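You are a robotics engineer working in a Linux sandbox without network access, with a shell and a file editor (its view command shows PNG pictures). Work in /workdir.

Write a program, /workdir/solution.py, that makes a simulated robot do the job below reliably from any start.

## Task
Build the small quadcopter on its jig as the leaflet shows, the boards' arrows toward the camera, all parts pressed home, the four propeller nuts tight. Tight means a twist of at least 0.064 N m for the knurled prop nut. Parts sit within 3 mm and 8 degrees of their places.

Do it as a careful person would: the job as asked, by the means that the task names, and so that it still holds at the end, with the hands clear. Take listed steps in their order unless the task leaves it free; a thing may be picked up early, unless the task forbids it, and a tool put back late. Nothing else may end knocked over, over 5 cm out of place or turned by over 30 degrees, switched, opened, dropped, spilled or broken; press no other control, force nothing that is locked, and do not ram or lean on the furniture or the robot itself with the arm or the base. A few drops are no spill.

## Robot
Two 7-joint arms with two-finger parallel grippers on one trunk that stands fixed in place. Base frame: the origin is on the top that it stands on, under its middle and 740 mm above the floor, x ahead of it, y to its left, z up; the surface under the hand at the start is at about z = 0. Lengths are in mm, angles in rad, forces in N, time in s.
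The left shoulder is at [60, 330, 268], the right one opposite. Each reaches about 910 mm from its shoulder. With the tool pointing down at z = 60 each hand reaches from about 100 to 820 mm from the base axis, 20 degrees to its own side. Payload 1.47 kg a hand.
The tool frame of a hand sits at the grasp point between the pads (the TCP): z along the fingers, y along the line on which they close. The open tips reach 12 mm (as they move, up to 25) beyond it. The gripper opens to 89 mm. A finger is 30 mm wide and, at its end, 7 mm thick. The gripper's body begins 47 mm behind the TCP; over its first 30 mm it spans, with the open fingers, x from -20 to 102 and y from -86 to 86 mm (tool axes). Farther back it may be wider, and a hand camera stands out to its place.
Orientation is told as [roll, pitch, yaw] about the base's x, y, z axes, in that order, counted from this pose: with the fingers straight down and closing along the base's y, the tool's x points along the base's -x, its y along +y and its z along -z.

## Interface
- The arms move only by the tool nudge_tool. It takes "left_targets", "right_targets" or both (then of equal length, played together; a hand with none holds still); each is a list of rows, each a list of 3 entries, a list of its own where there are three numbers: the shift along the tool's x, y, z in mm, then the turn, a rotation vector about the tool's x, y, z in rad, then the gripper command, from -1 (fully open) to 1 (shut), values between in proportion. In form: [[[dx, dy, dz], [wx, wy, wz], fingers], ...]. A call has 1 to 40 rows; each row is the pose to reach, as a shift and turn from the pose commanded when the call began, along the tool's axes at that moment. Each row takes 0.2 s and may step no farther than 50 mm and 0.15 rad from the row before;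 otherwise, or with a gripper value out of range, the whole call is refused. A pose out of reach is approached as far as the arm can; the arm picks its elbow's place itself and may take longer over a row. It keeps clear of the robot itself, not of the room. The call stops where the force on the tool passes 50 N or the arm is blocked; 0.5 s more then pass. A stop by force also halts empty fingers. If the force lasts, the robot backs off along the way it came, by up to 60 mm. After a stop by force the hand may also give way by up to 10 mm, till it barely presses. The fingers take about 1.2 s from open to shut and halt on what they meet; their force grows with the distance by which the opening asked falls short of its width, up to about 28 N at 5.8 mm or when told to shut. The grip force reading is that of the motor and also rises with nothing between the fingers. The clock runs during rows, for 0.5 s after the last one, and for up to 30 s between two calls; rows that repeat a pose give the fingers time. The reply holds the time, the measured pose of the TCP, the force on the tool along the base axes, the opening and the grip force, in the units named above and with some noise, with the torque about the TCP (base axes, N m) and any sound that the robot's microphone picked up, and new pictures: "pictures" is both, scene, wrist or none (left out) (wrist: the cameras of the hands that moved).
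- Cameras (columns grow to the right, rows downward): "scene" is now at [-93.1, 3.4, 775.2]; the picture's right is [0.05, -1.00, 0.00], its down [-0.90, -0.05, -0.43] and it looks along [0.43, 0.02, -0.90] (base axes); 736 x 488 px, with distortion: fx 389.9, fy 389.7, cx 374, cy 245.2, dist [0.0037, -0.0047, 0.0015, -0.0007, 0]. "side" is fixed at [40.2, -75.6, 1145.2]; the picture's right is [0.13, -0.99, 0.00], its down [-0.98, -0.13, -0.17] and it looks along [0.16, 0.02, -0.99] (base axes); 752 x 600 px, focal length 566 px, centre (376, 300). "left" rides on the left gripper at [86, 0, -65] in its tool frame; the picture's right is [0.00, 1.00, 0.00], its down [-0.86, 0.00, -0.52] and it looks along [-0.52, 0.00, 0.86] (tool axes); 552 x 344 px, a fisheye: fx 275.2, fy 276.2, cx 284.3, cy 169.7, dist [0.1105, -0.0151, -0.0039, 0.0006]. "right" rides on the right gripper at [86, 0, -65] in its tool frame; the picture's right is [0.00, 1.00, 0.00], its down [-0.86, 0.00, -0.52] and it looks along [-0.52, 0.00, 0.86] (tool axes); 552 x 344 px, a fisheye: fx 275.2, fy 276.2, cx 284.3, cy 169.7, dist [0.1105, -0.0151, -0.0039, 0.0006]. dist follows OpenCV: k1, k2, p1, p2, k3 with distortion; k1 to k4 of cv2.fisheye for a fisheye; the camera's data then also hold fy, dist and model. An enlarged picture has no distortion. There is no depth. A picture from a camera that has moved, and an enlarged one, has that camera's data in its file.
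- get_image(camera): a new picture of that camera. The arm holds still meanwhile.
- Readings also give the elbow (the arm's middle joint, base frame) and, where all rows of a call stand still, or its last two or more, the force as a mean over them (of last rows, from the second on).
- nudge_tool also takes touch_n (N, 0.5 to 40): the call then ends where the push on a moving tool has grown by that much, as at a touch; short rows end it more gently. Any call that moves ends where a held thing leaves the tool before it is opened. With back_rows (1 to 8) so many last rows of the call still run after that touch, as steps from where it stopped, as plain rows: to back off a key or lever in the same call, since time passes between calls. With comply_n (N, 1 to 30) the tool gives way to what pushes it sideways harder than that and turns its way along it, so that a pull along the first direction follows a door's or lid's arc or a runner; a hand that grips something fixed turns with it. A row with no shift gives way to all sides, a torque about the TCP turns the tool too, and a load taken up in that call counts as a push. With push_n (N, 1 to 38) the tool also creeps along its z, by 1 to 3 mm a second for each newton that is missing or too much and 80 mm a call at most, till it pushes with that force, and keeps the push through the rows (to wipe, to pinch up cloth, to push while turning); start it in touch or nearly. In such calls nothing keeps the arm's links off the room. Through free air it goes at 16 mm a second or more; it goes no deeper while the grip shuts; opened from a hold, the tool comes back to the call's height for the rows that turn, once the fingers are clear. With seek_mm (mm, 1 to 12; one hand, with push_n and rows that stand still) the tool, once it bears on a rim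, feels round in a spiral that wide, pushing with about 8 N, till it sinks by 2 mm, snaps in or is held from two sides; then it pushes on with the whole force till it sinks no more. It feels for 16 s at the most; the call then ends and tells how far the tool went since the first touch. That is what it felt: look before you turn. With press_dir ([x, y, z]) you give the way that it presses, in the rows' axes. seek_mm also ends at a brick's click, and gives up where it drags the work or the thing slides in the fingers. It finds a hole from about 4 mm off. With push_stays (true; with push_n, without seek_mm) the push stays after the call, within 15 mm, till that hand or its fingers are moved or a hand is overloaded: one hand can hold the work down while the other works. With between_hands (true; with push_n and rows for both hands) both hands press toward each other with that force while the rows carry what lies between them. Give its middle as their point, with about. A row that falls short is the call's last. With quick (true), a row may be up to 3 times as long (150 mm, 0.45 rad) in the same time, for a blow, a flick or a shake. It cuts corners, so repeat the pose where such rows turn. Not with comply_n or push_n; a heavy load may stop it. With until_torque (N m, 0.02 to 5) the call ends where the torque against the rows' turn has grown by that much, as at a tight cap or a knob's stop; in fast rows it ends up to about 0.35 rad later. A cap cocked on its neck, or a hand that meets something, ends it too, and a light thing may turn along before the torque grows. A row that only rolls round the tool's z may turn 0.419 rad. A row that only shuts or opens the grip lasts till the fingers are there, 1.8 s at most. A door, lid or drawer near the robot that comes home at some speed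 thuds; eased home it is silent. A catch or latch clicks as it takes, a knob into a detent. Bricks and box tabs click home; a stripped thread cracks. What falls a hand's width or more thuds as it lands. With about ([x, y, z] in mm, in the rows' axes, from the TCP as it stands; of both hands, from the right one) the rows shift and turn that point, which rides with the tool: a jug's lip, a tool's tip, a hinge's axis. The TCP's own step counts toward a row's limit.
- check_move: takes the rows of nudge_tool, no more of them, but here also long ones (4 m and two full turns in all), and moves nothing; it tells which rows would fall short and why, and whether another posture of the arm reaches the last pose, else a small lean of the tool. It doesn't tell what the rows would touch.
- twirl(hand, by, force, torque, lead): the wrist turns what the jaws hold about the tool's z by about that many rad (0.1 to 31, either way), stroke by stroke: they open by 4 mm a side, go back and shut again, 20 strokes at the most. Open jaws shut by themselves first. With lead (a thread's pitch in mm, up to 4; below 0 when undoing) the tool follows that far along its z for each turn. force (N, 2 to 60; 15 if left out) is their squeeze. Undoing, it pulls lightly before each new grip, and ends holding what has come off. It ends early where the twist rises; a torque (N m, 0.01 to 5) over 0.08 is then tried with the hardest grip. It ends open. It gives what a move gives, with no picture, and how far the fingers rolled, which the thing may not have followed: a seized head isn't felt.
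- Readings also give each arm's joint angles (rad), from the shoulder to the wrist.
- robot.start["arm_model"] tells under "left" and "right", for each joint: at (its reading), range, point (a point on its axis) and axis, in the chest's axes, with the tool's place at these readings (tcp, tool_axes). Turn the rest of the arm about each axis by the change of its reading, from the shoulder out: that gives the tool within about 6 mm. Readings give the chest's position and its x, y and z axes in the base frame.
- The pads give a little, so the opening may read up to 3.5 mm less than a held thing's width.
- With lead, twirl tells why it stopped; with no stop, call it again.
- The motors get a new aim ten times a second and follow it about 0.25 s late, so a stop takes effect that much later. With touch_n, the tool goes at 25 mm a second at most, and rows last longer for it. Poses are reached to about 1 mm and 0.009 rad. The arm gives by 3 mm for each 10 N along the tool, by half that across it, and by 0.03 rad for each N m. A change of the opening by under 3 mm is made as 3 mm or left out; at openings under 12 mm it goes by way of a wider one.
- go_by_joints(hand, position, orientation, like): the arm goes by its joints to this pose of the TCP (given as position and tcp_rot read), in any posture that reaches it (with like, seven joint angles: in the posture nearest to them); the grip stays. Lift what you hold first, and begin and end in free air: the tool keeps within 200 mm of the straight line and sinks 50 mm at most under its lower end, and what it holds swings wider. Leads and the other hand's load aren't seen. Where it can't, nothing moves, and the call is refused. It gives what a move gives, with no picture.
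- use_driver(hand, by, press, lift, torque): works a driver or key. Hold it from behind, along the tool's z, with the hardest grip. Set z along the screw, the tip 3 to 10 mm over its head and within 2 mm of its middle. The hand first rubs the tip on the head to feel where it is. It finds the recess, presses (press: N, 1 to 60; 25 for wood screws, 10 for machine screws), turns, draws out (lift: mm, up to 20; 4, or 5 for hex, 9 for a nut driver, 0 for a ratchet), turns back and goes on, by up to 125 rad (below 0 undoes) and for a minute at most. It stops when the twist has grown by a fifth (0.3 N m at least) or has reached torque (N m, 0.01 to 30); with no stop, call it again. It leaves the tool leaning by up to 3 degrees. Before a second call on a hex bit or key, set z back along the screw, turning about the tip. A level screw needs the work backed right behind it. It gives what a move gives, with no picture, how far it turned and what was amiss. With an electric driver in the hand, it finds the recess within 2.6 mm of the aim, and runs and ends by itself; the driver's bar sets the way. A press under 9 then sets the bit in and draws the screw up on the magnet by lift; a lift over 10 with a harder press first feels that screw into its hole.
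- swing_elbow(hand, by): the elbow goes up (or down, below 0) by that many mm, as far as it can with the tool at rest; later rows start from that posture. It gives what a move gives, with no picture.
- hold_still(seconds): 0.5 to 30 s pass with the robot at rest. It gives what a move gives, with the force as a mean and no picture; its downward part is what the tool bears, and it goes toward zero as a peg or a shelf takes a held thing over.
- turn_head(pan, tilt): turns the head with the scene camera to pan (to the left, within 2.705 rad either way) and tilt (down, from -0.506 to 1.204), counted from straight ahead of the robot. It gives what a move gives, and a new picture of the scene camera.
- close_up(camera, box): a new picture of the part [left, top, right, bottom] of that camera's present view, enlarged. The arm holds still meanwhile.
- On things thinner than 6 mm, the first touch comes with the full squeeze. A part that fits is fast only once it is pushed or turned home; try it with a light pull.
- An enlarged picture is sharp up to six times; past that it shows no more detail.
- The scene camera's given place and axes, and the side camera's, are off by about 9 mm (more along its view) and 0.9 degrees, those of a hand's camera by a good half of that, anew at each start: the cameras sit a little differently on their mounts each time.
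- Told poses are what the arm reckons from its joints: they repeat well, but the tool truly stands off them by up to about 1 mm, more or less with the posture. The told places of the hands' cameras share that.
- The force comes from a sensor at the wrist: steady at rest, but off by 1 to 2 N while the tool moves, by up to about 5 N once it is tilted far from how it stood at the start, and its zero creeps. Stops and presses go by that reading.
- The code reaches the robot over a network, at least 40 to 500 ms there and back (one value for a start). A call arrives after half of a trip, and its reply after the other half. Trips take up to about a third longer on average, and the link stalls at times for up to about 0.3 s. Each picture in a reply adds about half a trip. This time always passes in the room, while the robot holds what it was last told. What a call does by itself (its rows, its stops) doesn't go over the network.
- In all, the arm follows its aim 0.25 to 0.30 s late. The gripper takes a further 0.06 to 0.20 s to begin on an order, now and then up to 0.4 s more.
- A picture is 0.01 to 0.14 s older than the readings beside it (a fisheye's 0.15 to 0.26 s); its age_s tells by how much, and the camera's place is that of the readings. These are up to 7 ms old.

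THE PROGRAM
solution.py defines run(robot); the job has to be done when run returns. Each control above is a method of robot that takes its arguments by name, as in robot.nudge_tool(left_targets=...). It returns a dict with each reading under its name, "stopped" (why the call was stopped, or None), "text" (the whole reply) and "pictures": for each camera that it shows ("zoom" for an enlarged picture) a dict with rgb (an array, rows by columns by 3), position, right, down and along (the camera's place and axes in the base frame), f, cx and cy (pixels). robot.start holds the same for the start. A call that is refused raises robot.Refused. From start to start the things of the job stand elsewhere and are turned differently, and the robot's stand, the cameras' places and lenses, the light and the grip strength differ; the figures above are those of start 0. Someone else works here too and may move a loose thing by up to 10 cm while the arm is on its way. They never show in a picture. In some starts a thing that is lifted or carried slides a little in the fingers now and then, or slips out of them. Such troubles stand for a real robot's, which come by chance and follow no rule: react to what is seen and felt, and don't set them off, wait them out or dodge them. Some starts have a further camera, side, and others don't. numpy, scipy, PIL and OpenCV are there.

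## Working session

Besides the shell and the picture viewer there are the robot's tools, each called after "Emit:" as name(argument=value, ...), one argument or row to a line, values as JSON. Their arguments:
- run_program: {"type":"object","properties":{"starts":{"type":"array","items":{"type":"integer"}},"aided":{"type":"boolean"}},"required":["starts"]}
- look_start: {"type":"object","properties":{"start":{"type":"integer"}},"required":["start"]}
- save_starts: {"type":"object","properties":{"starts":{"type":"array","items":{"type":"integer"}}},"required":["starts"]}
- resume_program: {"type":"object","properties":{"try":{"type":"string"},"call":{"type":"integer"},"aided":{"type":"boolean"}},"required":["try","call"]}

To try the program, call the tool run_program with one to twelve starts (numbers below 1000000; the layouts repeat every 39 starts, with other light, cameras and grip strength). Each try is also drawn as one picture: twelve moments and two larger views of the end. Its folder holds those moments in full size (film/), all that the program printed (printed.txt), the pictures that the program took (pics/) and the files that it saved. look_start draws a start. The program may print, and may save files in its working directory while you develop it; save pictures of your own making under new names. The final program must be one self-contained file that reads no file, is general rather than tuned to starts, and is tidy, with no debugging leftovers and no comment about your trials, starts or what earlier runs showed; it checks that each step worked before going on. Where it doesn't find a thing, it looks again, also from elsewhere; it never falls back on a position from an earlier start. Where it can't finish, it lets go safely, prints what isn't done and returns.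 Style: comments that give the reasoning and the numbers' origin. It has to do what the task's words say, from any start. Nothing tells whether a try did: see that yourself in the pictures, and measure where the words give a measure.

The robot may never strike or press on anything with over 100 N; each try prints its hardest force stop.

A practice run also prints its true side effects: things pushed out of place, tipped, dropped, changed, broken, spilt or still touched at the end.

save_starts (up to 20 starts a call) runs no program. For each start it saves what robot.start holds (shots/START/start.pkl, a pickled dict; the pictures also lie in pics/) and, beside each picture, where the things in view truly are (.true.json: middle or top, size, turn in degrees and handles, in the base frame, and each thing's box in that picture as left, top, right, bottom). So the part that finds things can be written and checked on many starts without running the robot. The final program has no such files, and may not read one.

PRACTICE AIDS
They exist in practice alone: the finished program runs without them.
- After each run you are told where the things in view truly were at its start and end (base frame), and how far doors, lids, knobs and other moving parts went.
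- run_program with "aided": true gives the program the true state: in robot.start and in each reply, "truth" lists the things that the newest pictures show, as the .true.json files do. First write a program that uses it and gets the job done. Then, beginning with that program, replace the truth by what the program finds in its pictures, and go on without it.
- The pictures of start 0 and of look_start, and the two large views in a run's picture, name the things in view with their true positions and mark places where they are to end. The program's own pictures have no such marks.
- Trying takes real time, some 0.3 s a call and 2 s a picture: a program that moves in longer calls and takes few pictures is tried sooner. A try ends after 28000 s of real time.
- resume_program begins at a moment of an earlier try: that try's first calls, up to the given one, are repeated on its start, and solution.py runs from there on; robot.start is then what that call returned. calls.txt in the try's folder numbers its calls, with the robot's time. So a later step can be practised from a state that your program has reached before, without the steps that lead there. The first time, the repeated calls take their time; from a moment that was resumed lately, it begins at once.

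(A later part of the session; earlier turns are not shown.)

Emit:
run_program(
  starts=[0,1,2,3,4,7,8,10],
  aided=true,
)

```text
start 0: the program ran to its end; ended at 363 s after 220 calls; force stops 0; side effects: none; picture: runs/030_start0/film.png
truly, at the start (base frame, mm): speed control board middle [58.0, -86.0, 5.0], turned -132.0 degrees; flight control board middle [64.0, -219.0, 5.0], turned 56.0 degrees; video board middle [180.0, -185.0, 5.0], turned 27.0 degrees; orange propeller middle [368.0, -204.0, 20.0], turned 7.0 degrees; teal propeller middle [381.0, -303.0, 20.0], turned 7.0 degrees; orange propeller middle [387.0, -353.0, 20.0], turned 7.0 degrees; teal propeller middle [374.0, -254.0, 20.0], turned 7.0 degrees; camera middle [274.0, 144.0, 11.0], turned 113.0 degrees; receiver middle [205.0, -15.0, 6.0], turned -14.0 degrees; battery deck middle [573.0, 241.0, 7.0], turned 2.0 degrees; small battery middle [391.0, -121.0, 12.0], turned 172.0 degrees; antenna middle [417.0, -432.0, 12.0], turned -65.0 degrees; propeller guard middle [174.0, 170.0, 15.0], turned -81.0 degrees; knurled prop nut middle [197.0, 43.0, 7.0], turned -115.0 degrees; propeller guard middle [288.0, 374.0, 15.0], turned 131.0 degrees; knurled prop nut middle [273.0, -215.0, 7.0], turned -170.0 degrees
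truly, at the end (base frame, mm): speed control board middle [58.0, -86.0, 5.0], turned -132.0 degrees; flight control board middle [64.0, -219.0, 5.0], turned 56.0 degrees; video board middle [179.0, -185.0, 5.0], turned 28.0 degrees; orange propeller middle [313.0, 2.0, 26.0], turned 27.0 degrees; teal propeller middle [381.0, -303.0, 20.0], turned 7.0 degrees; orange propeller middle [387.0, -352.0, 20.0], turned 19.0 degrees; teal propeller middle [374.0, -254.0, 20.0], turned 7.0 degrees; camera middle [77.0, -19.0, 11.0], turned 44.0 degrees; receiver middle [199.0, -153.0, 9.0], turned 167.0 degrees; battery deck middle [392.0, -370.0, 25.0], turned -52.0 degrees; small battery middle [306.0, 183.0, 12.0], turned -4.0 degrees; antenna middle [417.0, -432.0, 12.0], turned -65.0 degrees; propeller guard middle [174.0, 170.0, 15.0], turned -81.0 degrees; knurled prop nut middle [197.0, 43.0, 7.0], turned -115.0 degrees; propeller guard middle [288.0, 374.0, 15.0], turned 131.0 degrees; knurled prop nut middle [190.0, -90.0, 8.0], turned 41.0 degrees

start 1: the program ran to its end; ended at 275 s after 194 calls; force stops 0; side effects: none; picture: runs/030_start1/film.png
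truly, at the start (base frame, mm): speed control board middle [206.0, 122.0, 5.0], turned -85.0 degrees; flight control board middle [154.0, -6.0, 5.0], turned 55.0 degrees; video board middle [205.0, 338.0, 5.0], turned -75.0 degrees; orange propeller middle [453.0, 69.0, 20.0], turned 0.0 degrees; teal propeller middle [454.0, -31.0, 20.0], turned 0.0 degrees; orange propeller middle [454.0, -81.0, 20.0], turned 0.0 degrees; teal propeller middle [453.0, 19.0, 20.0], turned 0.0 degrees; camera middle [100.0, 65.0, 11.0], turned 39.0 degrees; receiver middle [129.0, 107.0, 6.0], turned -178.0 degrees; battery deck middle [597.0, 502.0, 7.0], turned -7.0 degrees; small battery middle [528.0, 172.0, 12.0], turned 167.0 degrees; antenna middle [241.0, -132.0, 7.0], turned 76.0 degrees; propeller guard middle [359.0, 472.0, 15.0], turned 155.0 degrees; knurled prop nut middle [262.0, -55.0, 7.0], turned 142.0 degrees; propeller guard middle [279.0, 609.0, 15.0], turned -75.0 degrees; knurled prop nut middle [308.0, 62.0, 7.0], turned -87.0 degrees
truly, at the end (base frame, mm): speed control board middle [206.0, 122.0, 5.0], turned -85.0 degrees; flight control board middle [224.0, -68.0, 5.0], turned -53.0 degrees; video board middle [205.0, 338.0, 5.0], turned -75.0 degrees; orange propeller middle [454.0, 69.0, 20.0], turned -1.0 degrees; teal propeller middle [428.0, 41.0, 14.0], turned 165.0 degrees; orange propeller middle [454.0, -81.0, 20.0], turned 0.0 degrees; teal propeller middle [453.0, 19.0, 20.0], turned 0.0 degrees; camera middle [100.0, 65.0, 11.0], turned 39.0 degrees; receiver middle [129.0, 107.0, 6.0], turned -178.0 degrees; battery deck middle [233.0, 41.0, 7.0], turned -148.0 degrees; small battery middle [317.0, 330.0, 22.0], turned 50.0 degrees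; antenna middle [241.0, -132.0, 7.0], turned 76.0 degrees; propeller guard middle [359.0, 472.0, 15.0], turned 155.0 degrees; knurled prop nut middle [263.0, -56.0, 7.0], turned 145.0 degrees; propeller guard middle [279.0, 609.0, 15.0], turned -75.0 degrees; knurled prop nut middle [308.0, 62.0, 7.0], turned -87.0 degrees

start 2: the program ran to its end; ended at 493 s after 274 calls; force stops 0; side effects: none; picture: runs/030_start2/film.png
truly, at the start (base frame, mm): speed control board middle [267.0, -142.0, 5.0], turned -7.0 degrees; flight control board middle [128.0, -104.0, 5.0], turned -120.0 degrees; video board middle [149.0, -19.0, 5.0], turned 163.0 degrees; orange propeller middle [420.0, -191.0, 20.0], turned -3.0 degrees; teal propeller middle [415.0, -291.0, 20.0], turned -3.0 degrees; orange propeller middle [412.0, -341.0, 20.0], turned -3.0 degrees; teal propeller middle [417.0, -241.0, 20.0], turned -3.0 degrees; camera middle [241.0, -286.0, 11.0], turned 78.0 degrees; receiver middle [176.0, 68.0, 6.0], turned 50.0 degrees; battery deck middle [457.0, 199.0, 7.0], turned -11.0 degrees; small battery middle [475.0, -65.0, 12.0], turned -177.0 degrees; antenna middle [151.0, -259.0, 7.0], turned -15.0 degrees; propeller guard middle [331.0, 263.0, 15.0], turned 93.0 degrees; knurled prop nut middle [168.0, -222.0, 7.0], turned -99.0 degrees; propeller guard middle [206.0, 401.0, 15.0], turned -40.0 degrees; knurled prop nut middle [186.0, -148.0, 7.0], turned 149.0 degrees
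truly, at the end (base frame, mm): speed control board middle [267.0, -142.0, 5.0], turned -7.0 degrees; flight control board middle [128.0, -104.0, 5.0], turned -120.0 degrees; video board middle [488.0, 332.0, 5.0], turned -6.0 degrees; orange propeller middle [420.0, -191.0, 21.0], turned 19.0 degrees; teal propeller middle [415.0, -291.0, 20.0], turned -3.0 degrees; orange propeller middle [307.0, -278.0, 5.0], turned 52.0 degrees; teal propeller middle [422.0, -232.0, 17.0], turned -47.0 degrees; camera middle [331.0, -177.0, 14.0], turned 140.0 degrees; receiver middle [433.0, -55.0, 9.0], turned 135.0 degrees; battery deck middle [507.0, 251.0, 7.0], turned 50.0 degrees; small battery middle [459.0, -216.0, 21.0], turned 131.0 degrees; antenna middle [151.0, -259.0, 7.0], turned -15.0 degrees; propeller guard middle [331.0, 263.0, 15.0], turned 93.0 degrees; knurled prop nut middle [168.0, -222.0, 7.0], turned -99.0 degrees; propeller guard middle [206.0, 401.0, 15.0], turned -40.0 degrees; knurled prop nut middle [308.0, -169.0, 8.0], turned -168.0 degrees

start 3: the program ran to its end; ended at 355 s after 233 calls; force stops 0; side effects: cq duct3 is still touched; picture: runs/030_start3/film.png
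truly, at the start (base frame, mm): speed control board middle [247.0, -279.0, 5.0], turned -63.0 degrees; flight control board middle [414.0, -464.0, 5.0], turned -128.0 degrees; video board middle [174.0, -41.0, 5.0], turned -66.0 degrees; orange propeller middle [364.0, -152.0, 20.0], turned -7.0 degrees; teal propeller middle [351.0, -251.0, 20.0], turned -7.0 degrees; orange propeller middle [344.0, -301.0, 20.0], turned -7.0 degrees; teal propeller middle [357.0, -201.0, 20.0], turned -7.0 degrees; camera middle [156.0, -196.0, 11.0], turned -75.0 degrees; receiver middle [165.0, -120.0, 6.0], turned 12.0 degrees; battery deck middle [551.0, 223.0, 7.0], turned -13.0 degrees; small battery middle [478.0, -74.0, 12.0], turned 172.0 degrees; antenna middle [250.0, -161.0, 7.0], turned -35.0 degrees; propeller guard middle [213.0, 202.0, 15.0], turned -128.0 degrees; knurled prop nut middle [93.0, -50.0, 7.0], turned 40.0 degrees; propeller guard middle [272.0, 354.0, 15.0], turned 135.0 degrees; knurled prop nut middle [-4.0, -224.0, 7.0], turned -97.0 degrees
truly, at the end (base frame, mm): speed control board middle [35.0, 100.0, 5.0], turned 55.0 degrees; flight control board middle [414.0, -464.0, 5.0], turned -128.0 degrees; video board middle [174.0, -41.0, 5.0], turned -66.0 degrees; orange propeller middle [364.0, -152.0, 20.0], turned -7.0 degrees; teal propeller middle [351.0, -251.0, 20.0], turned -7.0 degrees; orange propeller middle [344.0, -301.0, 20.0], turned -7.0 degrees; teal propeller middle [307.0, 404.0, 5.0], turned -26.0 degrees; camera middle [396.0, 109.0, 10.0], turned 86.0 degrees; receiver middle [292.0, -217.0, 6.0], turned -90.0 degrees; battery deck middle [407.0, -14.0, 34.0], turned -54.0 degrees; small battery middle [176.0, 97.0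, 12.0], turned 86.0 degrees; antenna middle [250.0, -161.0, 7.0], turned -35.0 degrees; propeller guard middle [213.0, 202.0, 15.0], turned -128.0 degrees; knurled prop nut middle [93.0, -50.0, 7.0], turned 40.0 degrees; propeller guard middle [272.0, 354.0, 15.0], turned 135.0 degrees; knurled prop nut middle [-4.0, -224.0, 7.0], turned -97.0 degrees

start 4: the program ran to its end; ended at 481 s after 262 calls; force stops 0; side effects: cq duct3 is still touched; picture: runs/030_start4/film.png
truly, at the start (base frame, mm): speed control board middle [235.0, -316.0, 5.0], turned 128.0 degrees; flight control board middle [74.0, -173.0, 5.0], turned 92.0 degrees; video board middle [157.0, 89.0, 5.0], turned 69.0 degrees; orange propeller middle [418.0, -180.0, 20.0], turned -10.0 degrees; teal propeller middle [400.0, -278.0, 20.0], turned -10.0 degrees; orange propeller middle [392.0, -327.0, 20.0], turned -10.0 degrees; teal propeller middle [409.0, -229.0, 20.0], turned -10.0 degrees; camera middle [213.0, -64.0, 11.0], turned 78.0 degrees; receiver middle [168.0, -69.0, 6.0], turned 136.0 degrees; battery deck middle [555.0, 233.0, 7.0], turned -14.0 degrees; small battery middle [479.0, -44.0, 12.0], turned -173.0 degrees; antenna middle [295.0, -159.0, 7.0], turned -169.0 degrees; propeller guard middle [268.0, 202.0, 15.0], turned -3.0 degrees; knurled prop nut middle [127.0, -65.0, 7.0], turned 7.0 degrees; propeller guard middle [256.0, 329.0, 15.0], turned -52.0 degrees; knurled prop nut middle [395.0, -117.0, 7.0], turned -86.0 degrees
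truly, at the end (base frame, mm): speed control board middle [235.0, -316.0, 5.0], turned 128.0 degrees; flight control board middle [74.0, -173.0, 5.0], turned 92.0 degrees; video board middle [157.0, 89.0, 5.0], turned 69.0 degrees; orange propeller middle [418.0, -180.0, 20.0], turned -10.0 degrees; teal propeller middle [400.0, -278.0, 20.0], turned -10.0 degrees; orange propeller middle [341.0, -329.0, 5.0], turned 86.0 degrees; teal propeller middle [409.0, -229.0, 20.0], turned -10.0 degrees; camera middle [239.0, -256.0, 10.0], turned -148.0 degrees; receiver middle [208.0, 9.0, 6.0], turned 142.0 degrees; battery deck middle [387.0, 70.0, 31.0], turned -138.0 degrees; small battery middle [509.0, 234.0, 15.0], turned 29.0 degrees; antenna middle [295.0, -159.0, 7.0], turned -169.0 degrees; propeller guard middle [268.0, 202.0, 15.0], turned -3.0 degrees; knurled prop nut middle [127.0, -65.0, 7.0], turned 7.0 degrees; propeller guard middle [256.0, 329.0, 15.0], turned -52.0 degrees; knurled prop nut middle [294.0, 296.0, 8.0], turned 140.0 degrees

start 7: the program ran to its end; ended at 479 s after 285 calls; force stops 0; side effects: none; picture: runs/030_start7/film.png
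truly, at the start (base frame, mm): speed control board middle [330.0, 26.0, 5.0], turned -38.0 degrees; flight control board middle [89.0, 58.0, 5.0], turned 139.0 degrees; video board middle [139.0, -113.0, 5.0], turned -77.0 degrees; orange propeller middle [422.0, 91.0, 20.0], turned 4.0 degrees; teal propeller middle [428.0, -9.0, 20.0], turned 4.0 degrees; orange propeller middle [431.0, -59.0, 20.0], turned 4.0 degrees; teal propeller middle [425.0, 41.0, 20.0], turned 4.0 degrees; camera middle [206.0, 88.0, 11.0], turned 103.0 degrees; receiver middle [245.0, 176.0, 6.0], turned -47.0 degrees; battery deck middle [601.0, 473.0, 7.0], turned -13.0 degrees; small battery middle [531.0, 246.0, 12.0], turned -174.0 degrees; antenna middle [340.0, -25.0, 7.0], turned 100.0 degrees; propeller guard middle [232.0, 367.0, 15.0], turned 1.0 degrees; knurled prop nut middle [226.0, 11.0, 7.0], turned 106.0 degrees; propeller guard middle [315.0, 580.0, 15.0], turned 26.0 degrees; knurled prop nut middle [210.0, -113.0, 7.0], turned -92.0 degrees
truly, at the end (base frame, mm): speed control board middle [328.0, 27.0, 5.0], turned -36.0 degrees; flight control board middle [89.0, 58.0, 5.0], turned 139.0 degrees; video board middle [139.0, -113.0, 5.0], turned -77.0 degrees; orange propeller middle [422.0, 91.0, 20.0], turned 4.0 degrees; teal propeller middle [428.0, -8.0, 20.0], turned -71.0 degrees; orange propeller middle [431.0, -58.0, 20.0], turned -9.0 degrees; teal propeller middle [424.0, 41.0, 21.0], turned 0.0 degrees; camera middle [276.0, 204.0, 11.0], turned -36.0 degrees; receiver middle [536.0, 208.0, 6.0], turned -45.0 degrees; battery deck middle [206.0, 59.0, 18.0], turned -135.0 degrees; small battery middle [426.0, -87.0, 24.0], turned 90.0 degrees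; antenna middle [334.0, -21.0, 7.0], turned 92.0 degrees; propeller guard middle [232.0, 367.0, 15.0], turned 1.0 degrees; knurled prop nut middle [329.0, 102.0, 8.0], turned -112.0 degrees; propeller guard middle [315.0, 580.0, 15.0], turned 26.0 degrees; knurled prop nut middle [254.0, 89.0, 8.0], turned 90.0 degrees
The deck has fallen out of the fingers.

start 8: the program ran to its end; ended at 468 s after 276 calls; force stops 0; side effects: none; picture: runs/030_start8/film.png
truly, at the start (base frame, mm): speed control board middle [141.0, -88.0, 5.0], turned -154.0 degrees; flight control board middle [127.0, 96.0, 5.0], turned 6.0 degrees; video board middle [250.0, -108.0, 5.0], turned 96.0 degrees; orange propeller middle [385.0, 80.0, 20.0], turned 10.0 degrees; teal propeller middle [402.0, -19.0, 20.0], turned 10.0 degrees; orange propeller middle [410.0, -68.0, 20.0], turned 10.0 degrees; teal propeller middle [393.0, 30.0, 20.0], turned 10.0 degrees; camera middle [265.0, 322.0, 11.0], turned -36.0 degrees; receiver middle [81.0, -107.0, 6.0], turned -55.0 degrees; battery deck middle [629.0, 491.0, 7.0], turned 2.0 degrees; small battery middle [528.0, 172.0, 12.0], turned 167.0 degrees; antenna middle [119.0, -64.0, 7.0], turned -36.0 degrees; propeller guard middle [312.0, 459.0, 15.0], turned -24.0 degrees; knurled prop nut middle [263.0, 2.0, 7.0], turned -107.0 degrees; propeller guard middle [282.0, 622.0, 15.0], turned 128.0 degrees; knurled prop nut middle [493.0, -122.0, 7.0], turned 122.0 degrees
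truly, at the end (base frame, mm): speed control board middle [141.0, -88.0, 5.0], turned -154.0 degrees; flight control board middle [127.0, 96.0, 5.0], turned 6.0 degrees; video board middle [253.0, 189.0, 5.0], turned 54.0 degrees; orange propeller middle [385.0, 80.0, 20.0], turned 10.0 degrees; teal propeller middle [402.0, -19.0, 20.0], turned 10.0 degrees; orange propeller middle [203.0, 41.0, 5.0], turned 110.0 degrees; teal propeller middle [393.0, 31.0, 20.0], turned 10.0 degrees; camera middle [392.0, 363.0, 12.0], turned 77.0 degrees; receiver middle [81.0, -107.0, 6.0], turned -55.0 degrees; battery deck middle [275.0, 46.0, 7.0], turned 65.0 degrees; small battery middle [341.0, -67.0, 12.0], turned -171.0 degrees; antenna middle [119.0, -64.0, 7.0], turned -36.0 degrees; propeller guard middle [312.0, 459.0, 15.0], turned -24.0 degrees; knurled prop nut middle [251.0, 131.0, 8.0], turned 172.0 degrees; propeller guard middle [282.0, 622.0, 15.0], turned 128.0 degrees; knurled prop nut middle [493.0, -122.0, 7.0], turned 122.0 degrees

start 10: the program ran to its end; ended at 373 s after 246 calls; force stops 0; side effects: none; picture: runs/030_start10/film.png
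truly, at the start (base frame, mm): speed control board middle [329.0, 403.0, 5.0], turned 20.0 degrees; flight control board middle [286.0, -33.0, 5.0], turned 55.0 degrees; video board middle [250.0, 122.0, 5.0], turned -128.0 degrees; orange propeller middle [428.0, 35.0, 20.0], turned 0.0 degrees; teal propeller middle [428.0, -65.0, 20.0], turned 0.0 degrees; orange propeller middle [428.0, -115.0, 20.0], turned 0.0 degrees; teal propeller middle [428.0, -15.0, 20.0], turned 0.0 degrees; camera middle [165.0, 94.0, 11.0], turned -169.0 degrees; receiver middle [172.0, 36.0, 6.0], turned -33.0 degrees; battery deck middle [576.0, 471.0, 7.0], turned 1.0 degrees; small battery middle [415.0, 129.0, 12.0], turned 145.0 degrees; antenna middle [153.0, -74.0, 7.0], turned -142.0 degrees; propeller guard middle [457.0, 452.0, 15.0], turned 69.0 degrees; knurled prop nut middle [71.0, 98.0, 7.0], turned -135.0 degrees; propeller guard middle [391.0, 593.0, 15.0], turned -151.0 degrees; knurled prop nut middle [310.0, 127.0, 7.0], turned -148.0 degrees
truly, at the end (base frame, mm): speed control board middle [329.0, 403.0, 5.0], turned 20.0 degrees; flight control board middle [465.0, 2.0, 14.0], turned -116.0 degrees; video board middle [248.0, 124.0, 5.0], turned -130.0 degrees; orange propeller middle [428.0, 34.0, 21.0], turned 47.0 degrees; teal propeller middle [428.0, -65.0, 20.0], turned 0.0 degrees; orange propeller middle [458.0, 273.0, 16.0], turned -18.0 degrees; teal propeller middle [428.0, -15.0, 21.0], turned -15.0 degrees; camera middle [354.0, 84.0, 11.0], turned -45.0 degrees; receiver middle [286.0, 132.0, 9.0], turned 68.0 degrees; battery deck middle [381.0, 3.0, 19.0], turned -43.0 degrees; small battery middle [301.0, -130.0, 15.0], turned -164.0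 degrees; antenna middle [153.0, -74.0, 7.0], turned -142.0 degrees; propeller guard middle [457.0, 452.0, 15.0], turned 70.0 degrees; knurled prop nut middle [71.0, 98.0, 7.0], turned -135.0 degrees; propeller guard middle [391.0, 593.0, 15.0], turned -151.0 degrees; knurled prop nut middle [310.0, 127.0, 7.0], turned -148.0 degrees
```

```bash
cd /workdir; cat src/30_vision.py src/40_models.py
```

```text
# ---------------------------------------------------------------------------------------------
# Measuring: a shape is laid over the edges of enlarged pictures.
# ---------------------------------------------------------------------------------------------

# The logarithms of red / green and blue / green of the table's wood under white light.
WOOD_RATIOS = np.array([0.21, -0.31])
# Middle and half width of a hue in degrees, and its least saturation. Glare pales the boards.
HUES = {"red": (0, 14, 0.42), "orange": (22, 14, 0.68), "yellow": (48, 13, 0.62), "green": (120, 38, 0.1),
        "teal": (173, 24, 0.25), "blue": (218, 25, 0.12), "purple": (278, 32, 0.1)}


def wood_colour(rgb, guess=WOOD_RATIOS, spread=0.12):
    """The softened picture, its colour ratios, and the commonest of them near the guess."""
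    soft = cv2.GaussianBlur(np.asarray(rgb, np.float32), (0, 0), 1.0) + 4
    ratios = np.log(soft[..., ::2] / soft[..., 1:2])
    counts, *bins = np.histogram2d(*(ratios[::2, ::2] - guess).reshape(-1, 2).T,
                                   bins=31, range=[(-0.2, 0.2)] * 2)
    casts = np.stack(np.meshgrid(*[(b[1:] + b[:-1]) / 2 for b in bins], indexing="ij"), -1)
    counts = (ndimage.gaussian_filter(counts, 1.5) + 1) * np.exp(-(casts ** 2).sum(2) / 2 / spread ** 2)
    return soft, ratios, guess + casts.reshape(-1, 2)[counts.argmax()]


class View:
    """An enlarged (so undistorted) picture.

    correction moves the told camera to where it is, screens are solids that block the sight,
    and wood is the table's colour as this camera usually shows it.
    """

    def __init__(self, picture, correction=np.eye(4), screens=(), wood=WOOD_RATIOS):
        told = shift(*picture["position"])
        axes = np.column_stack([picture["right"], picture["down"], picture["along"]])
        told[:3, :3] = Rotation.from_matrix(axes).as_matrix()
        self.pose = correction @ told
        self.eye = self.pose[:3, 3]
        self.f = picture["f"]
        self.centre = np.array([picture["cx"], picture["cy"]]) - 0.5
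        self.rgb = np.asarray(picture["rgb"], np.float32)
        self.size = np.array(self.rgb.shape[1::-1])
        self.smooth = cv2.GaussianBlur(self.rgb, (0, 0), 0.8)
        rows = cv2.blur(self.smooth, (5, 1))
        self.noise = np.median(np.linalg.norm(rows[2:] - rows[:-2], axis=2)) / 2     # the slope of plain patches
        self.screens, self.wood = list(screens), wood
        self._fields, self._tints = {}, None

    def project(self, points):
        p = (np.asarray(points, float) - self.eye) @ self.pose[:3, :3]
        return self.centre + self.f * p[..., :2] / np.maximum(p[..., 2:], 1.0)

    def on_level(self, pixels, z):
        """The points at height z that show at these pixels."""
        flat = (np.asarray(pixels, float) - self.centre) / self.f
        rays = np.concatenate([flat, np.ones(flat.shape[:-1] + (1,))], -1) @ self.pose[:3, :3].T
        return self.eye + rays * (z - self.eye[2]) / rays[..., 2:]

    def scale(self, point):
        """Pixels for a millimetre at that point."""
        return self.f / np.linalg.norm(point - self.eye)

    def shows(self, pixels, margin=0):
        return np.all((pixels >= margin) & (pixels <= self.size - 1 - margin), axis=-1)

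    def lookup(self, mask, points):
        """A mask's values at these points; False outside the picture."""
        pixels = self.project(points)
        u, v = np.moveaxis(np.clip(np.rint(pixels), 0, self.size - 1).astype(int), -1, 0)
        return mask[v, u] & self.shows(pixels)

    def covered(self, solids, margin=0.0):
        """The mask of what these solids cover, each taken as convex and widened by margin mm."""
        mask = np.zeros(self.size[::-1], np.uint8)
        for solid in solids:
            corners = solid.corners(margin)
            if np.all((corners - self.eye) @ self.pose[:3, 2] > 5):
                hull = cv2.convexHull(np.clip(self.project(corners), -9000, 9000).astype(np.int32))
                cv2.fillConvexPoly(mask, hull, 1)
        return mask > 0

    def sample(self, pixels):
        where = np.asarray(pixels, np.float32)
        grid = where.reshape(-1, where.shape[-2] if where.ndim > 2 else 1, 2)
        colours = cv2.remap(self.smooth, grid, None, cv2.INTER_LINEAR,
                            borderMode=cv2.BORDER_REPLICATE)
        return colours.reshape(where.shape[:-1] + (3,))

    def edge_field(self, shrink):
        """The edges' directions as doubled angles (complex, length up to 1) in a shrunk picture.

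        Contrast counts relative to brightness, so that an edge in shadow weighs as much.
        """
        if shrink not in self._fields:
            soft = np.log(cv2.GaussianBlur(self.rgb, (0, 0), 0.4 + 0.45 * shrink) + 20)
            soft = soft[::shrink, ::shrink]
            gx, gy = (cv2.Sobel(soft, cv2.CV_32F, a, 1 - a, scale=1 / 8) for a in (1, 0))
            weight = 1 / ((gx * gx + gy * gy).sum(2) + 0.05 ** 2)
            self._fields[shrink] = ((gx + 1j * gy) ** 2).sum(2) * weight
        return self._fields[shrink]

    def tint(self, name):
        """The mask of a colour. The table's wood serves as the reference for light and cast."""
        if self._tints is None:
            soft, ratios, table = wood_colour(self.rgb, self.wood, 0.06)
            wood = (np.linalg.norm(ratios - table, axis=2) < 0.13).astype(np.float32)
            small = cv2.resize(np.dstack([wood * soft[..., 1], wood]), None, fx=0.125, fy=0.125,
                               interpolation=cv2.INTER_AREA)
            small = cv2.GaussianBlur(small, (0, 0), 4) + 0.02 * small.mean((0, 1)) + 1e-6
            light = cv2.resize(small[..., 0] / small[..., 1], tuple(self.size))
            balance = np.exp(np.insert(WOOD_RATIOS - table, 1, 0)).astype(np.float32)
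            hue, strength, value = cv2.split(cv2.cvtColor(soft * balance, cv2.COLOR_RGB2HSV))
            self._tints = {key: (np.abs(wrap(hue - middle, 360)) < span) & (strength > least)
                           for key, (middle, span, least) in HUES.items()}
            self._tints.update(pale=(strength < 0.22) & (value > 0.95 * light), wood=wood > 0,
                               black=value < 0.8 * light,
                               dark=((strength < 0.22) | self._tints["blue"]) & (value < 1.05 * light))
        return self._tints[name]

    def edges_of(self, shape, pose, pitch):
        """The shape's visible edge points (its own frame), their pixels and normals."""
        back = inverse(pose)
        points, tangents, seen = visible_edges(shape, carry(back, self.eye), pitch,
                                               placed(self.screens, back))
        pixels = self.project(carry(pose, points))
        run = self.project(carry(pose, points + 0.05 * tangents)) - pixels
        # An edge that points at the camera has no direction in the picture.
        seen &= np.linalg.norm(run, axis=1) > 0.015 * self.scale(pose[:3, 3])
        seen &= self.shows(pixels, 4)
        return points[seen], pixels[seen], unit(run[seen])[:, ::-1] * [1, -1]

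    def nearest_edges(self, pixels, normals, reach):
        """For each pixel, how far along its normal the likeliest edge lies (nan: none)."""
        offsets = np.arange(-int(reach) - 2, int(reach) + 3)
        line = pixels[:, None] + offsets[:, None] * normals[:, None]
        aside = normals[:, None, ::-1] * [1, -1]
        profile = sum(self.sample(line + k * aside) for k in (-2, -1, 0, 1, 2)) / 5
        slope = np.linalg.norm(profile[:, 2:] - profile[:, :-2], axis=2) / 2
        before, here, after = slope[:, :-2], slope[:, 1:-1], slope[:, 2:]
        contrast = here / (profile[:, 2:-2].mean(2) + 20)
        peak = (here > before) & (here >= after) & (contrast > 0.02) & (here > 3 * self.noise)
        where = offsets[2:-2] + 0.5 * (after - before) / np.maximum(2 * here - before - after, 1e-6)
        merit = peak * contrast / (contrast + 0.05) * np.exp(-2 * (np.clip(where / reach, -3, 3)) ** 2)
        rows, best = np.arange(len(pixels)), merit.argmax(1)
        return np.where(merit[rows, best] > 0, where[rows, best], np.nan)


def search(view, shape, poses, reach, grain=0.5):
    """Slides each pose over its level by up to reach mm; gives (score, pose), the best first."""
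    scale = view.scale(poses[0][:3, 3])
    shrink = max(1, int(round(scale * grain)))
    span = int(reach * scale / shrink) + 1
    field = np.pad(view.edge_field(shrink), span + 1)
    found = []
    for pose in poses:
        _, pixels, normals = view.edges_of(shape, pose, 4 * grain)
        if len(pixels) < 10:
            continue
        total = np.zeros((2 * span + 1,) * 2, np.complex64)
        wanted = ((normals[:, 0] - 1j * normals[:, 1]) ** 2).astype(np.complex64)
        for (u, v), direction in zip(np.rint(pixels / shrink).astype(int) + 1, wanted):
            total += field[v:v + 2 * span + 1, u:u + 2 * span + 1] * direction
        v, u = np.unravel_index(total.real.argmax(), total.shape)
        middle = carry(pose, np.mean([solid.pose[:3, 3] for solid in shape], 0))
        moved = view.on_level(view.project(middle) + shrink * (np.array([u, v]) - span), middle[2])
        found.append((total.real[v, u] / len(pixels), shift(*(moved - middle)) @ pose))
    return sorted(found, key=lambda entry: -entry[0])


class Fit:
    """A measured pose. share: how much of the outline lies on edges; info: inverse covariance."""

    def __init__(self, pose, share, info):
        self.pose, self.share, self.info = pose, share, info


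def refine(views, shape, pose, slack, axes=None, start=None, reaches=(1.6, 1.0, 0.6, 0.4, 0.4), pitch=1.0):
    """Fits the pose to the edges of the views.

    slack: how far it may lie from the given pose, as three shifts and three turns along axes
    (by default the base's axes at the shape's origin). start: a better first guess.
    reaches: how far, in mm, edges are looked for in each round.
    """
    axes = shift(*pose[:3, 3]) if axes is None else axes
    local, slack = inverse(axes) @ pose, np.asarray(slack, float)
    step = np.zeros(6) if start is None else as_step(inverse(axes) @ start @ inverse(local))
    probes = np.diag([0.02] * 3 + [0.0005] * 3)
    for reach in reaches:
        info, pull, hits, total = np.zeros((6, 6)), np.zeros(6), 0, 0
        for view in views:
            pose = axes @ as_pose(step) @ local
            points, pixels, normals = view.edges_of(shape, pose, pitch)
            if not len(points):
                continue
            scale = view.scale(carry(pose, points.mean(0)))
            span = max(2.0, reach * scale)
            error = view.nearest_edges(pixels, normals, span)
            weight = np.nan_to_num(np.clip(1 - (error / span) ** 2, 0, 1) ** 2)
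            hits += np.sum(np.abs(error) < max(1.0, 0.25 * scale))
            total += len(points)
            slopes = np.column_stack([
                ((view.project(carry(axes @ as_pose(step + probe) @ local, points)) - pixels)
                 * normals).sum(1) / probe.sum() for probe in probes])
            # Neighbouring points share their errors, so each counts as no better than 0.3 mm.
            weight /= max(1.0, 0.3 * scale) ** 2
            info += slopes.T @ (slopes * weight[:, None])
            pull += slopes.T @ (np.nan_to_num(error) * weight)
        share = hits / max(total, 20)
        step = step + np.linalg.solve(info + np.diag(slack ** -2.0), pull - step / slack ** 2)
    return Fit(axes @ as_pose(step) @ local, share, info)


def best_fit(view, shape, poses, reach, slack, axes=None):
    """The fit from the first pose if it convinces; else the best from all, each slid by up to reach.

    One picture hardly tells a shift along its sight, so a fit has to earn each millimetre that
    it lies from the first pose, a sideways one more than one in height.
    """
    def worth(fit):
        x, y, z = (fit.pose - poses[0])[:3, 3]
        return fit.share - 0.04 * np.hypot(x, y) - 0.015 * abs(z)

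    fits = [refine([view], shape, poses[0], slack, axes)]
    if fits[0].share < 0.75:
        starts = search(view, shape, poses[:1], reach, 0.3) + search(view, shape, poses[1:] or poses, reach, 0.3)[:4]
        fits += [refine([view], shape, start, slack, axes) for _, start in starts]
    return max(fits, key=worth)


# ---------------------------------------------------------------------------------------------
# The kit, as measured in enlarged pictures. The frame's origin is the middle of its top face,
# x toward the camera's pocket. A part's origin is the middle of its underside, as it is mounted.
# ---------------------------------------------------------------------------------------------

MOTORS = [(60.0 * a, 66.0 * b) for a, b in CORNERS]
STACK_PINS = [(15.25 * a, 15.25 * b) for a, b in CORNERS]
STANDOFFS = (40.0, 0.0), (-40.0, 0.0)
FRAME_HEIGHT = 21.4                 # of the frame's top face above the table
PEG_HEIGHT = 15.4                   # of the propellers on their rack


def frame_shape():
    shape = [box(23.7, 23.7, 0, 7, (66, 0), 1.08, "tbsh"),              # camera pocket
             box(16.7, 22.7, 0, 7, (-60, 0), 1.08, "tbsh"),             # receiver pocket
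             cylinder(13.5, 0, 13.2, (-88, 0), 8, "bs"),                # antenna socket
             cylinder(12.66, 12.2, 14, (-88, 0), 9.45, "th")]
    for at in MOTORS:
        shape += [cylinder(31, -3, 0, at, edges="t"), cylinder(23, 3, 14.3, at, edges="ts"),
                  cylinder(20, 13.3, 16, at, edges="t"), cylinder(5, 16, 32.5, at, edges="s"),
                  cylinder(3, 32, 34, at, edges="t")]
    for at in STACK_PINS:
        shape += [cylinder(6, 0, 2.4, at, edges="t"), cylinder(3, 2.4, 31.5, at, edges="s"),
                  cylinder(1.6, 31, 33, at, edges="t")]
    for at in STANDOFFS:
        shape += [cylinder(7.5, 0, 36.2, at), cylinder(5, 36.2, 42.5, at, edges="s"),
                  cylinder(3, 42, 44, at, edges="t")]
    return shape


def jig_shape():
    """The frame's plates and the jig under them. They only serve as obstacles."""
    shape = [box(156, 168, -FRAME_HEIGHT, -13), box(24, 212, -FRAME_HEIGHT, -13),
             box(180, 29, -4, 0, (-9, 0)), box(42, 42, -4, 0)]
    shape += [box(178, 15, -4, 0).moved(turn(z=np.arctan2(y, x))) for x, y in MOTORS[:2]]
    return shape + [cylinder(31, -13, 0, at) for at in MOTORS]


def board_shape():
    shape = [box(38, 38, 3.9, 5.4, edges="t")]
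    return shape + [cylinder(7.5, 0, 9, at, 3.7, "th") for at in STACK_PINS]


def guard_shape():
    """The wall flares toward its upper rim."""
    shape = [cylinder(86, 0, 26, bore=82.3, edges="b"), cylinder(88.3, 26, 30, bore=86, edges="th"),
             cylinder(82.5, 0, 0.1, bore=82.3, edges="h"), cylinder(28.6, 0, 12, bore=24.1, edges="tbh")]
    spoke = box(27, 3.75, 0, 3, (27.7, 0), edges="t")
    return shape + [spoke.moved(turn(z=i * np.pi / 2)) for i in range(4)]


def ring_of(radius, z, count=12):
    angle = (np.arange(count) + 0.5) * 2 * np.pi / count
    return np.c_[radius * np.cos(angle), radius * np.sin(angle), np.full(count, z)]


def grid_of(xs, ys, zs):
    return np.array(list(itertools.product(xs, ys, zs)), float)


class Kind:
    """A kind of part.

    colours: names of colours, each with the points where it shows; the first is the plainest.
    lying: the same for when it lies on its side, if they differ.
    rests: the poses in which it may lie, the usual one first.
    period: the turn about the vertical after which it then looks the same; 0 if it is round.
    sides: (turn about its z, width, height of the fingertips) for each way to close the fingers on it.
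    press: if it snaps in, the heights of the fingertips where they shut and where they press it.
    """

    def __init__(self, name, shape, colours, period, sides, press=None, rests=(np.eye(4),), lying=None):
        self.name, self.shape, self.colours, self.rests, self.period = name, shape, colours, rests, period
        self.sides, self.press, self.lying = sides, press, lying or colours
        self.cloud = cloud_of(shape)
        self.middle = (self.cloud.min(0) + self.cloud.max(0)) / 2
        self.radius = np.hypot(*((self.cloud - self.middle) @ rests[0][:2, :3].T).T).max()

    def marks(self, pose):
        """Its colours with the points where they show at this pose."""
        return [(colour, carry(pose, spots))
                for colour, spots in (self.lying if lean(pose) > 0.3 else self.colours).items()]


def all_round(ways, width, tips, first=0.0):
    return [(first + way * 2 * np.pi / ways, width, tips) for way in range(ways)]


def board(name, colour):
    """The colour shows best along the edges, between the grommets."""
    spots = np.vstack([grid_of((-17.5, 17.5), (-9, -5, 5, 9), [5.4]),
                       grid_of((-9, -5, 5, 9), (-17.5, 17.5), [5.4])])
    return Kind(name, board_shape(), {colour: spots}, np.pi / 2, all_round(4, 38, 1.2))


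def propeller(colour):
    """The twisted blades have no fixed outline, so only the hub's edges are looked for."""
    shape = [cylinder(13.7, 0, 8.5, bore=5.6, edges="bs"), cylinder(12.7, 8.5, 9, bore=5.6, edges="th"),
             box(31, 12, 1, 8, (22.5, 0), edges=""), box(31, 12, 1, 8, (-22.5, 0), edges="")]
    spots = np.vstack([grid_of((-33, -27, -21, -15, 15, 21, 27, 33), [0], [4.5]), ring_of(4.7, 9, 4)])
    return Kind(colour + " propeller", shape, {colour: spots}, np.pi, all_round(2, 13.7, 1.0),
                rests=[shift(z=PEG_HEIGHT), np.eye(4)])


FRAME, JIG = frame_shape(), jig_shape()
ON_ITS_SIDE = turn(y=np.pi / 2)

BOARDS = board("speed control board", "green"), board("flight control board", "blue"), board("video board", "purple")
PROPELLERS = ORANGE_PROPELLER, TEAL_PROPELLER = propeller("orange"), propeller("teal")
CAMERA = Kind(
    "camera",
    [box(19, 19, 0, 20.6)]
    + placed([cylinder(12, 9.5, 17.5), cylinder(10, 17, 18.5, edges="t")], shift(z=13.5) @ ON_ITS_SIDE),
    {"red": grid_of((-6, 0, 6), (-6, 0, 6), [20.6])},
    2 * np.pi, all_round(2, 19, 10.0), press=(26, 20.6))
RECEIVER = Kind(
    "receiver",
    [box(12, 18, 0, 18)],
    {"pale": grid_of((-3, 3), (-6.5, -4.5, 4.5, 6.5), [18])},
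    np.pi, all_round(2, 18, 9.0), press=(23.5, 18), rests=[shift(z=6) @ ON_ITS_SIDE, np.eye(4)],
    lying={"pale": grid_of([-6], (-5, 0, 5), (4, 9, 14))})
ANTENNA = Kind(
    "antenna",
    [cylinder(6.5, 0.7, 15.3, edges="bs"), cylinder(12, 15.3, 27), cylinder(10, 27, 28.2, edges="t"),
     cylinder(4, 28.2, 50, edges="s"), cylinder(16.6, 52.9, 63), cylinder(10, 50, 66, edges="tb")],
    {"green": grid_of([-7], (-4, 0, 4), (55, 58, 61)), "black": grid_of([-3], (-2.5, 2.5), (19, 23))},
    2 * np.pi, all_round(24, 16.6, 50.0), press=(71.5, 66),
    rests=[shift(z=z) @ turn(y=np.radians(angle)) for z, angle in ((4.6, 86), (3.4, 75), (16, 97.5), (13, 86))])
GUARD = Kind(
    "guard",
    guard_shape(),
    {"dark": np.vstack([ring_of(43.5, 30), ring_of(13.2, 12, 8)])},
    np.pi / 2, all_round(24, 28.6, 4.0), press=(8.5, 3))       # the fingers shut on its hub, over the spokes
NUT = Kind(
    "nut",
    [cylinder(16.3, 3, 14, bore=5.6, edges="tbsh"), cylinder(10, 0, 14, bore=5.6, edges="h")],
    {"pale": ring_of(5.5, 14, 8)},
    0, all_round(24, 16.3, 3.0))
DECK = Kind(
    "deck",
    [box(98.2, 36, 0, 3.5), box(66, 36, 3.5, 14, wall=1.55, edges="tbsh")]
    + [cylinder(8, 0, 3.5, at, 5.9, "h") for at in STANDOFFS],
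    {"yellow": np.vstack([grid_of((-27, -9, 9, 27), (-17, 17), [13.5]), grid_of((-32, 32), (-8, 8), [13.5])])},
    np.pi, all_round(2, 36, 1.5) + all_round(2, 66, 5.0, np.pi / 2),
    press=(19.5, 3.5))                                          # on the floor of its pocket
BATTERY = Kind(
    "battery",
    [box(60, 30, 0, 22.9, edges="bs"), box(58.7, 30, 22, 23, edges="t"), box(48.9, 29.9, 22, 23, edges="t")],
    {"pale": grid_of((-20, -10, 0, 10, 20), (-10, 10), [23]), "dark": grid_of((-27, 27), (-9, 0, 9), [23])},
    np.pi, all_round(2, 30, 13.0) + all_round(2, 60, 13.0, np.pi / 2), press=(28.5, 23))
KINDS = (*BOARDS, *PROPELLERS, CAMERA, RECEIVER, ANTENNA, GUARD, NUT, DECK, BATTERY)

LEAFLET = placed([box(428, 306, -3, 0, (0, 153))], turn(z=np.pi / 2) @ turn(x=np.pi / 3))


class Seat:
    """Where a part belongs on the frame.

    guide: the height of the pins, shaft or pocket that lead it there.
    ways: into how many equal turns about its z it fits there alike, counted from angle.
    push: the force with which it is led down in the fingers.
    let_go: how far above its place it may be when they open.
    rest: how far above its place it then stands. A catch holds it 1.4 mm up till it is pressed.
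    aside: how far along the frame from its middle it is pressed.
    """

    def __init__(self, kind, at, height, guide, ways, angle=0.0, push=14, let_go=3.0, rest=0.0, aside=0.0):
        self.kind, self.entry, self.push, self.let_go, self.aside = kind, guide - height, push, let_go, aside
        self.rest = 1.4 if kind.press else rest
        self.poses = [shift(*at, height) @ turn(z=angle + i * 2 * np.pi / ways) for i in range(ways)]
        self.name = f"{kind.name} at x {at[0]:.0f}, y {at[1]:.0f} of the frame"


# The leaflet's steps in their order. It shows the guards' spokes along the diagonals, the blades
# across the frame, and teal propellers front left and rear right.
SEATS = [
    *(Seat(kind, (0, 0), 2.4 + 9 * i, 33, 1) for i, kind in enumerate(BOARDS)),
    # Over the receiver's middle the shut fingers would graze the rear standoff.
    Seat(RECEIVER, (-60, 0), 0, 7, 2, aside=-4),
    Seat(CAMERA, (66, 0), 0, 7, 1),
    # The antenna hangs in slanted fingers, where a harder push would swing it.
    Seat(ANTENNA, (-88, 0), 0, 14, 24, push=8),
    # A guard that is pushed over its motor's edge cocks and wedges; let go there, it slides down.
    *(Seat(GUARD, at, 0, 16, 4, np.pi / 4, push=4, let_go=16.5) for at in MOTORS),
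    *(Seat(TEAL_PROPELLER if x * y > 0 else ORANGE_PROPELLER, (x, y), 16, 34, 2, np.pi / 2) for x, y in MOTORS),
    # A nut drops onto its thread six turns above its place.
    *(Seat(NUT, at, 25, 34, 24, push=10, let_go=8.2, rest=4.8) for at in MOTORS),
    Seat(DECK, (0, 0), 36.2, 44, 2),
    Seat(BATTERY, (0, 0), 40.9, 50.2, 2, let_go=3.5),
]


class Part:
    """One part, at a pose; merit tells how well it matched there."""

    def __init__(self, kind, pose, merit=1.0):
        self.kind, self.pose, self.merit = kind, pose, merit
        self.measured = False               # whether the pose comes from close views

    def centre(self):
        return carry(self.pose, self.kind.middle)

    def is_lying(self):
        return lean(self.pose) > 0.3

    def shape(self):
        return placed(self.kind.shape, self.pose)

    def cloud(self):
        return carry(self.pose, self.kind.cloud)
```

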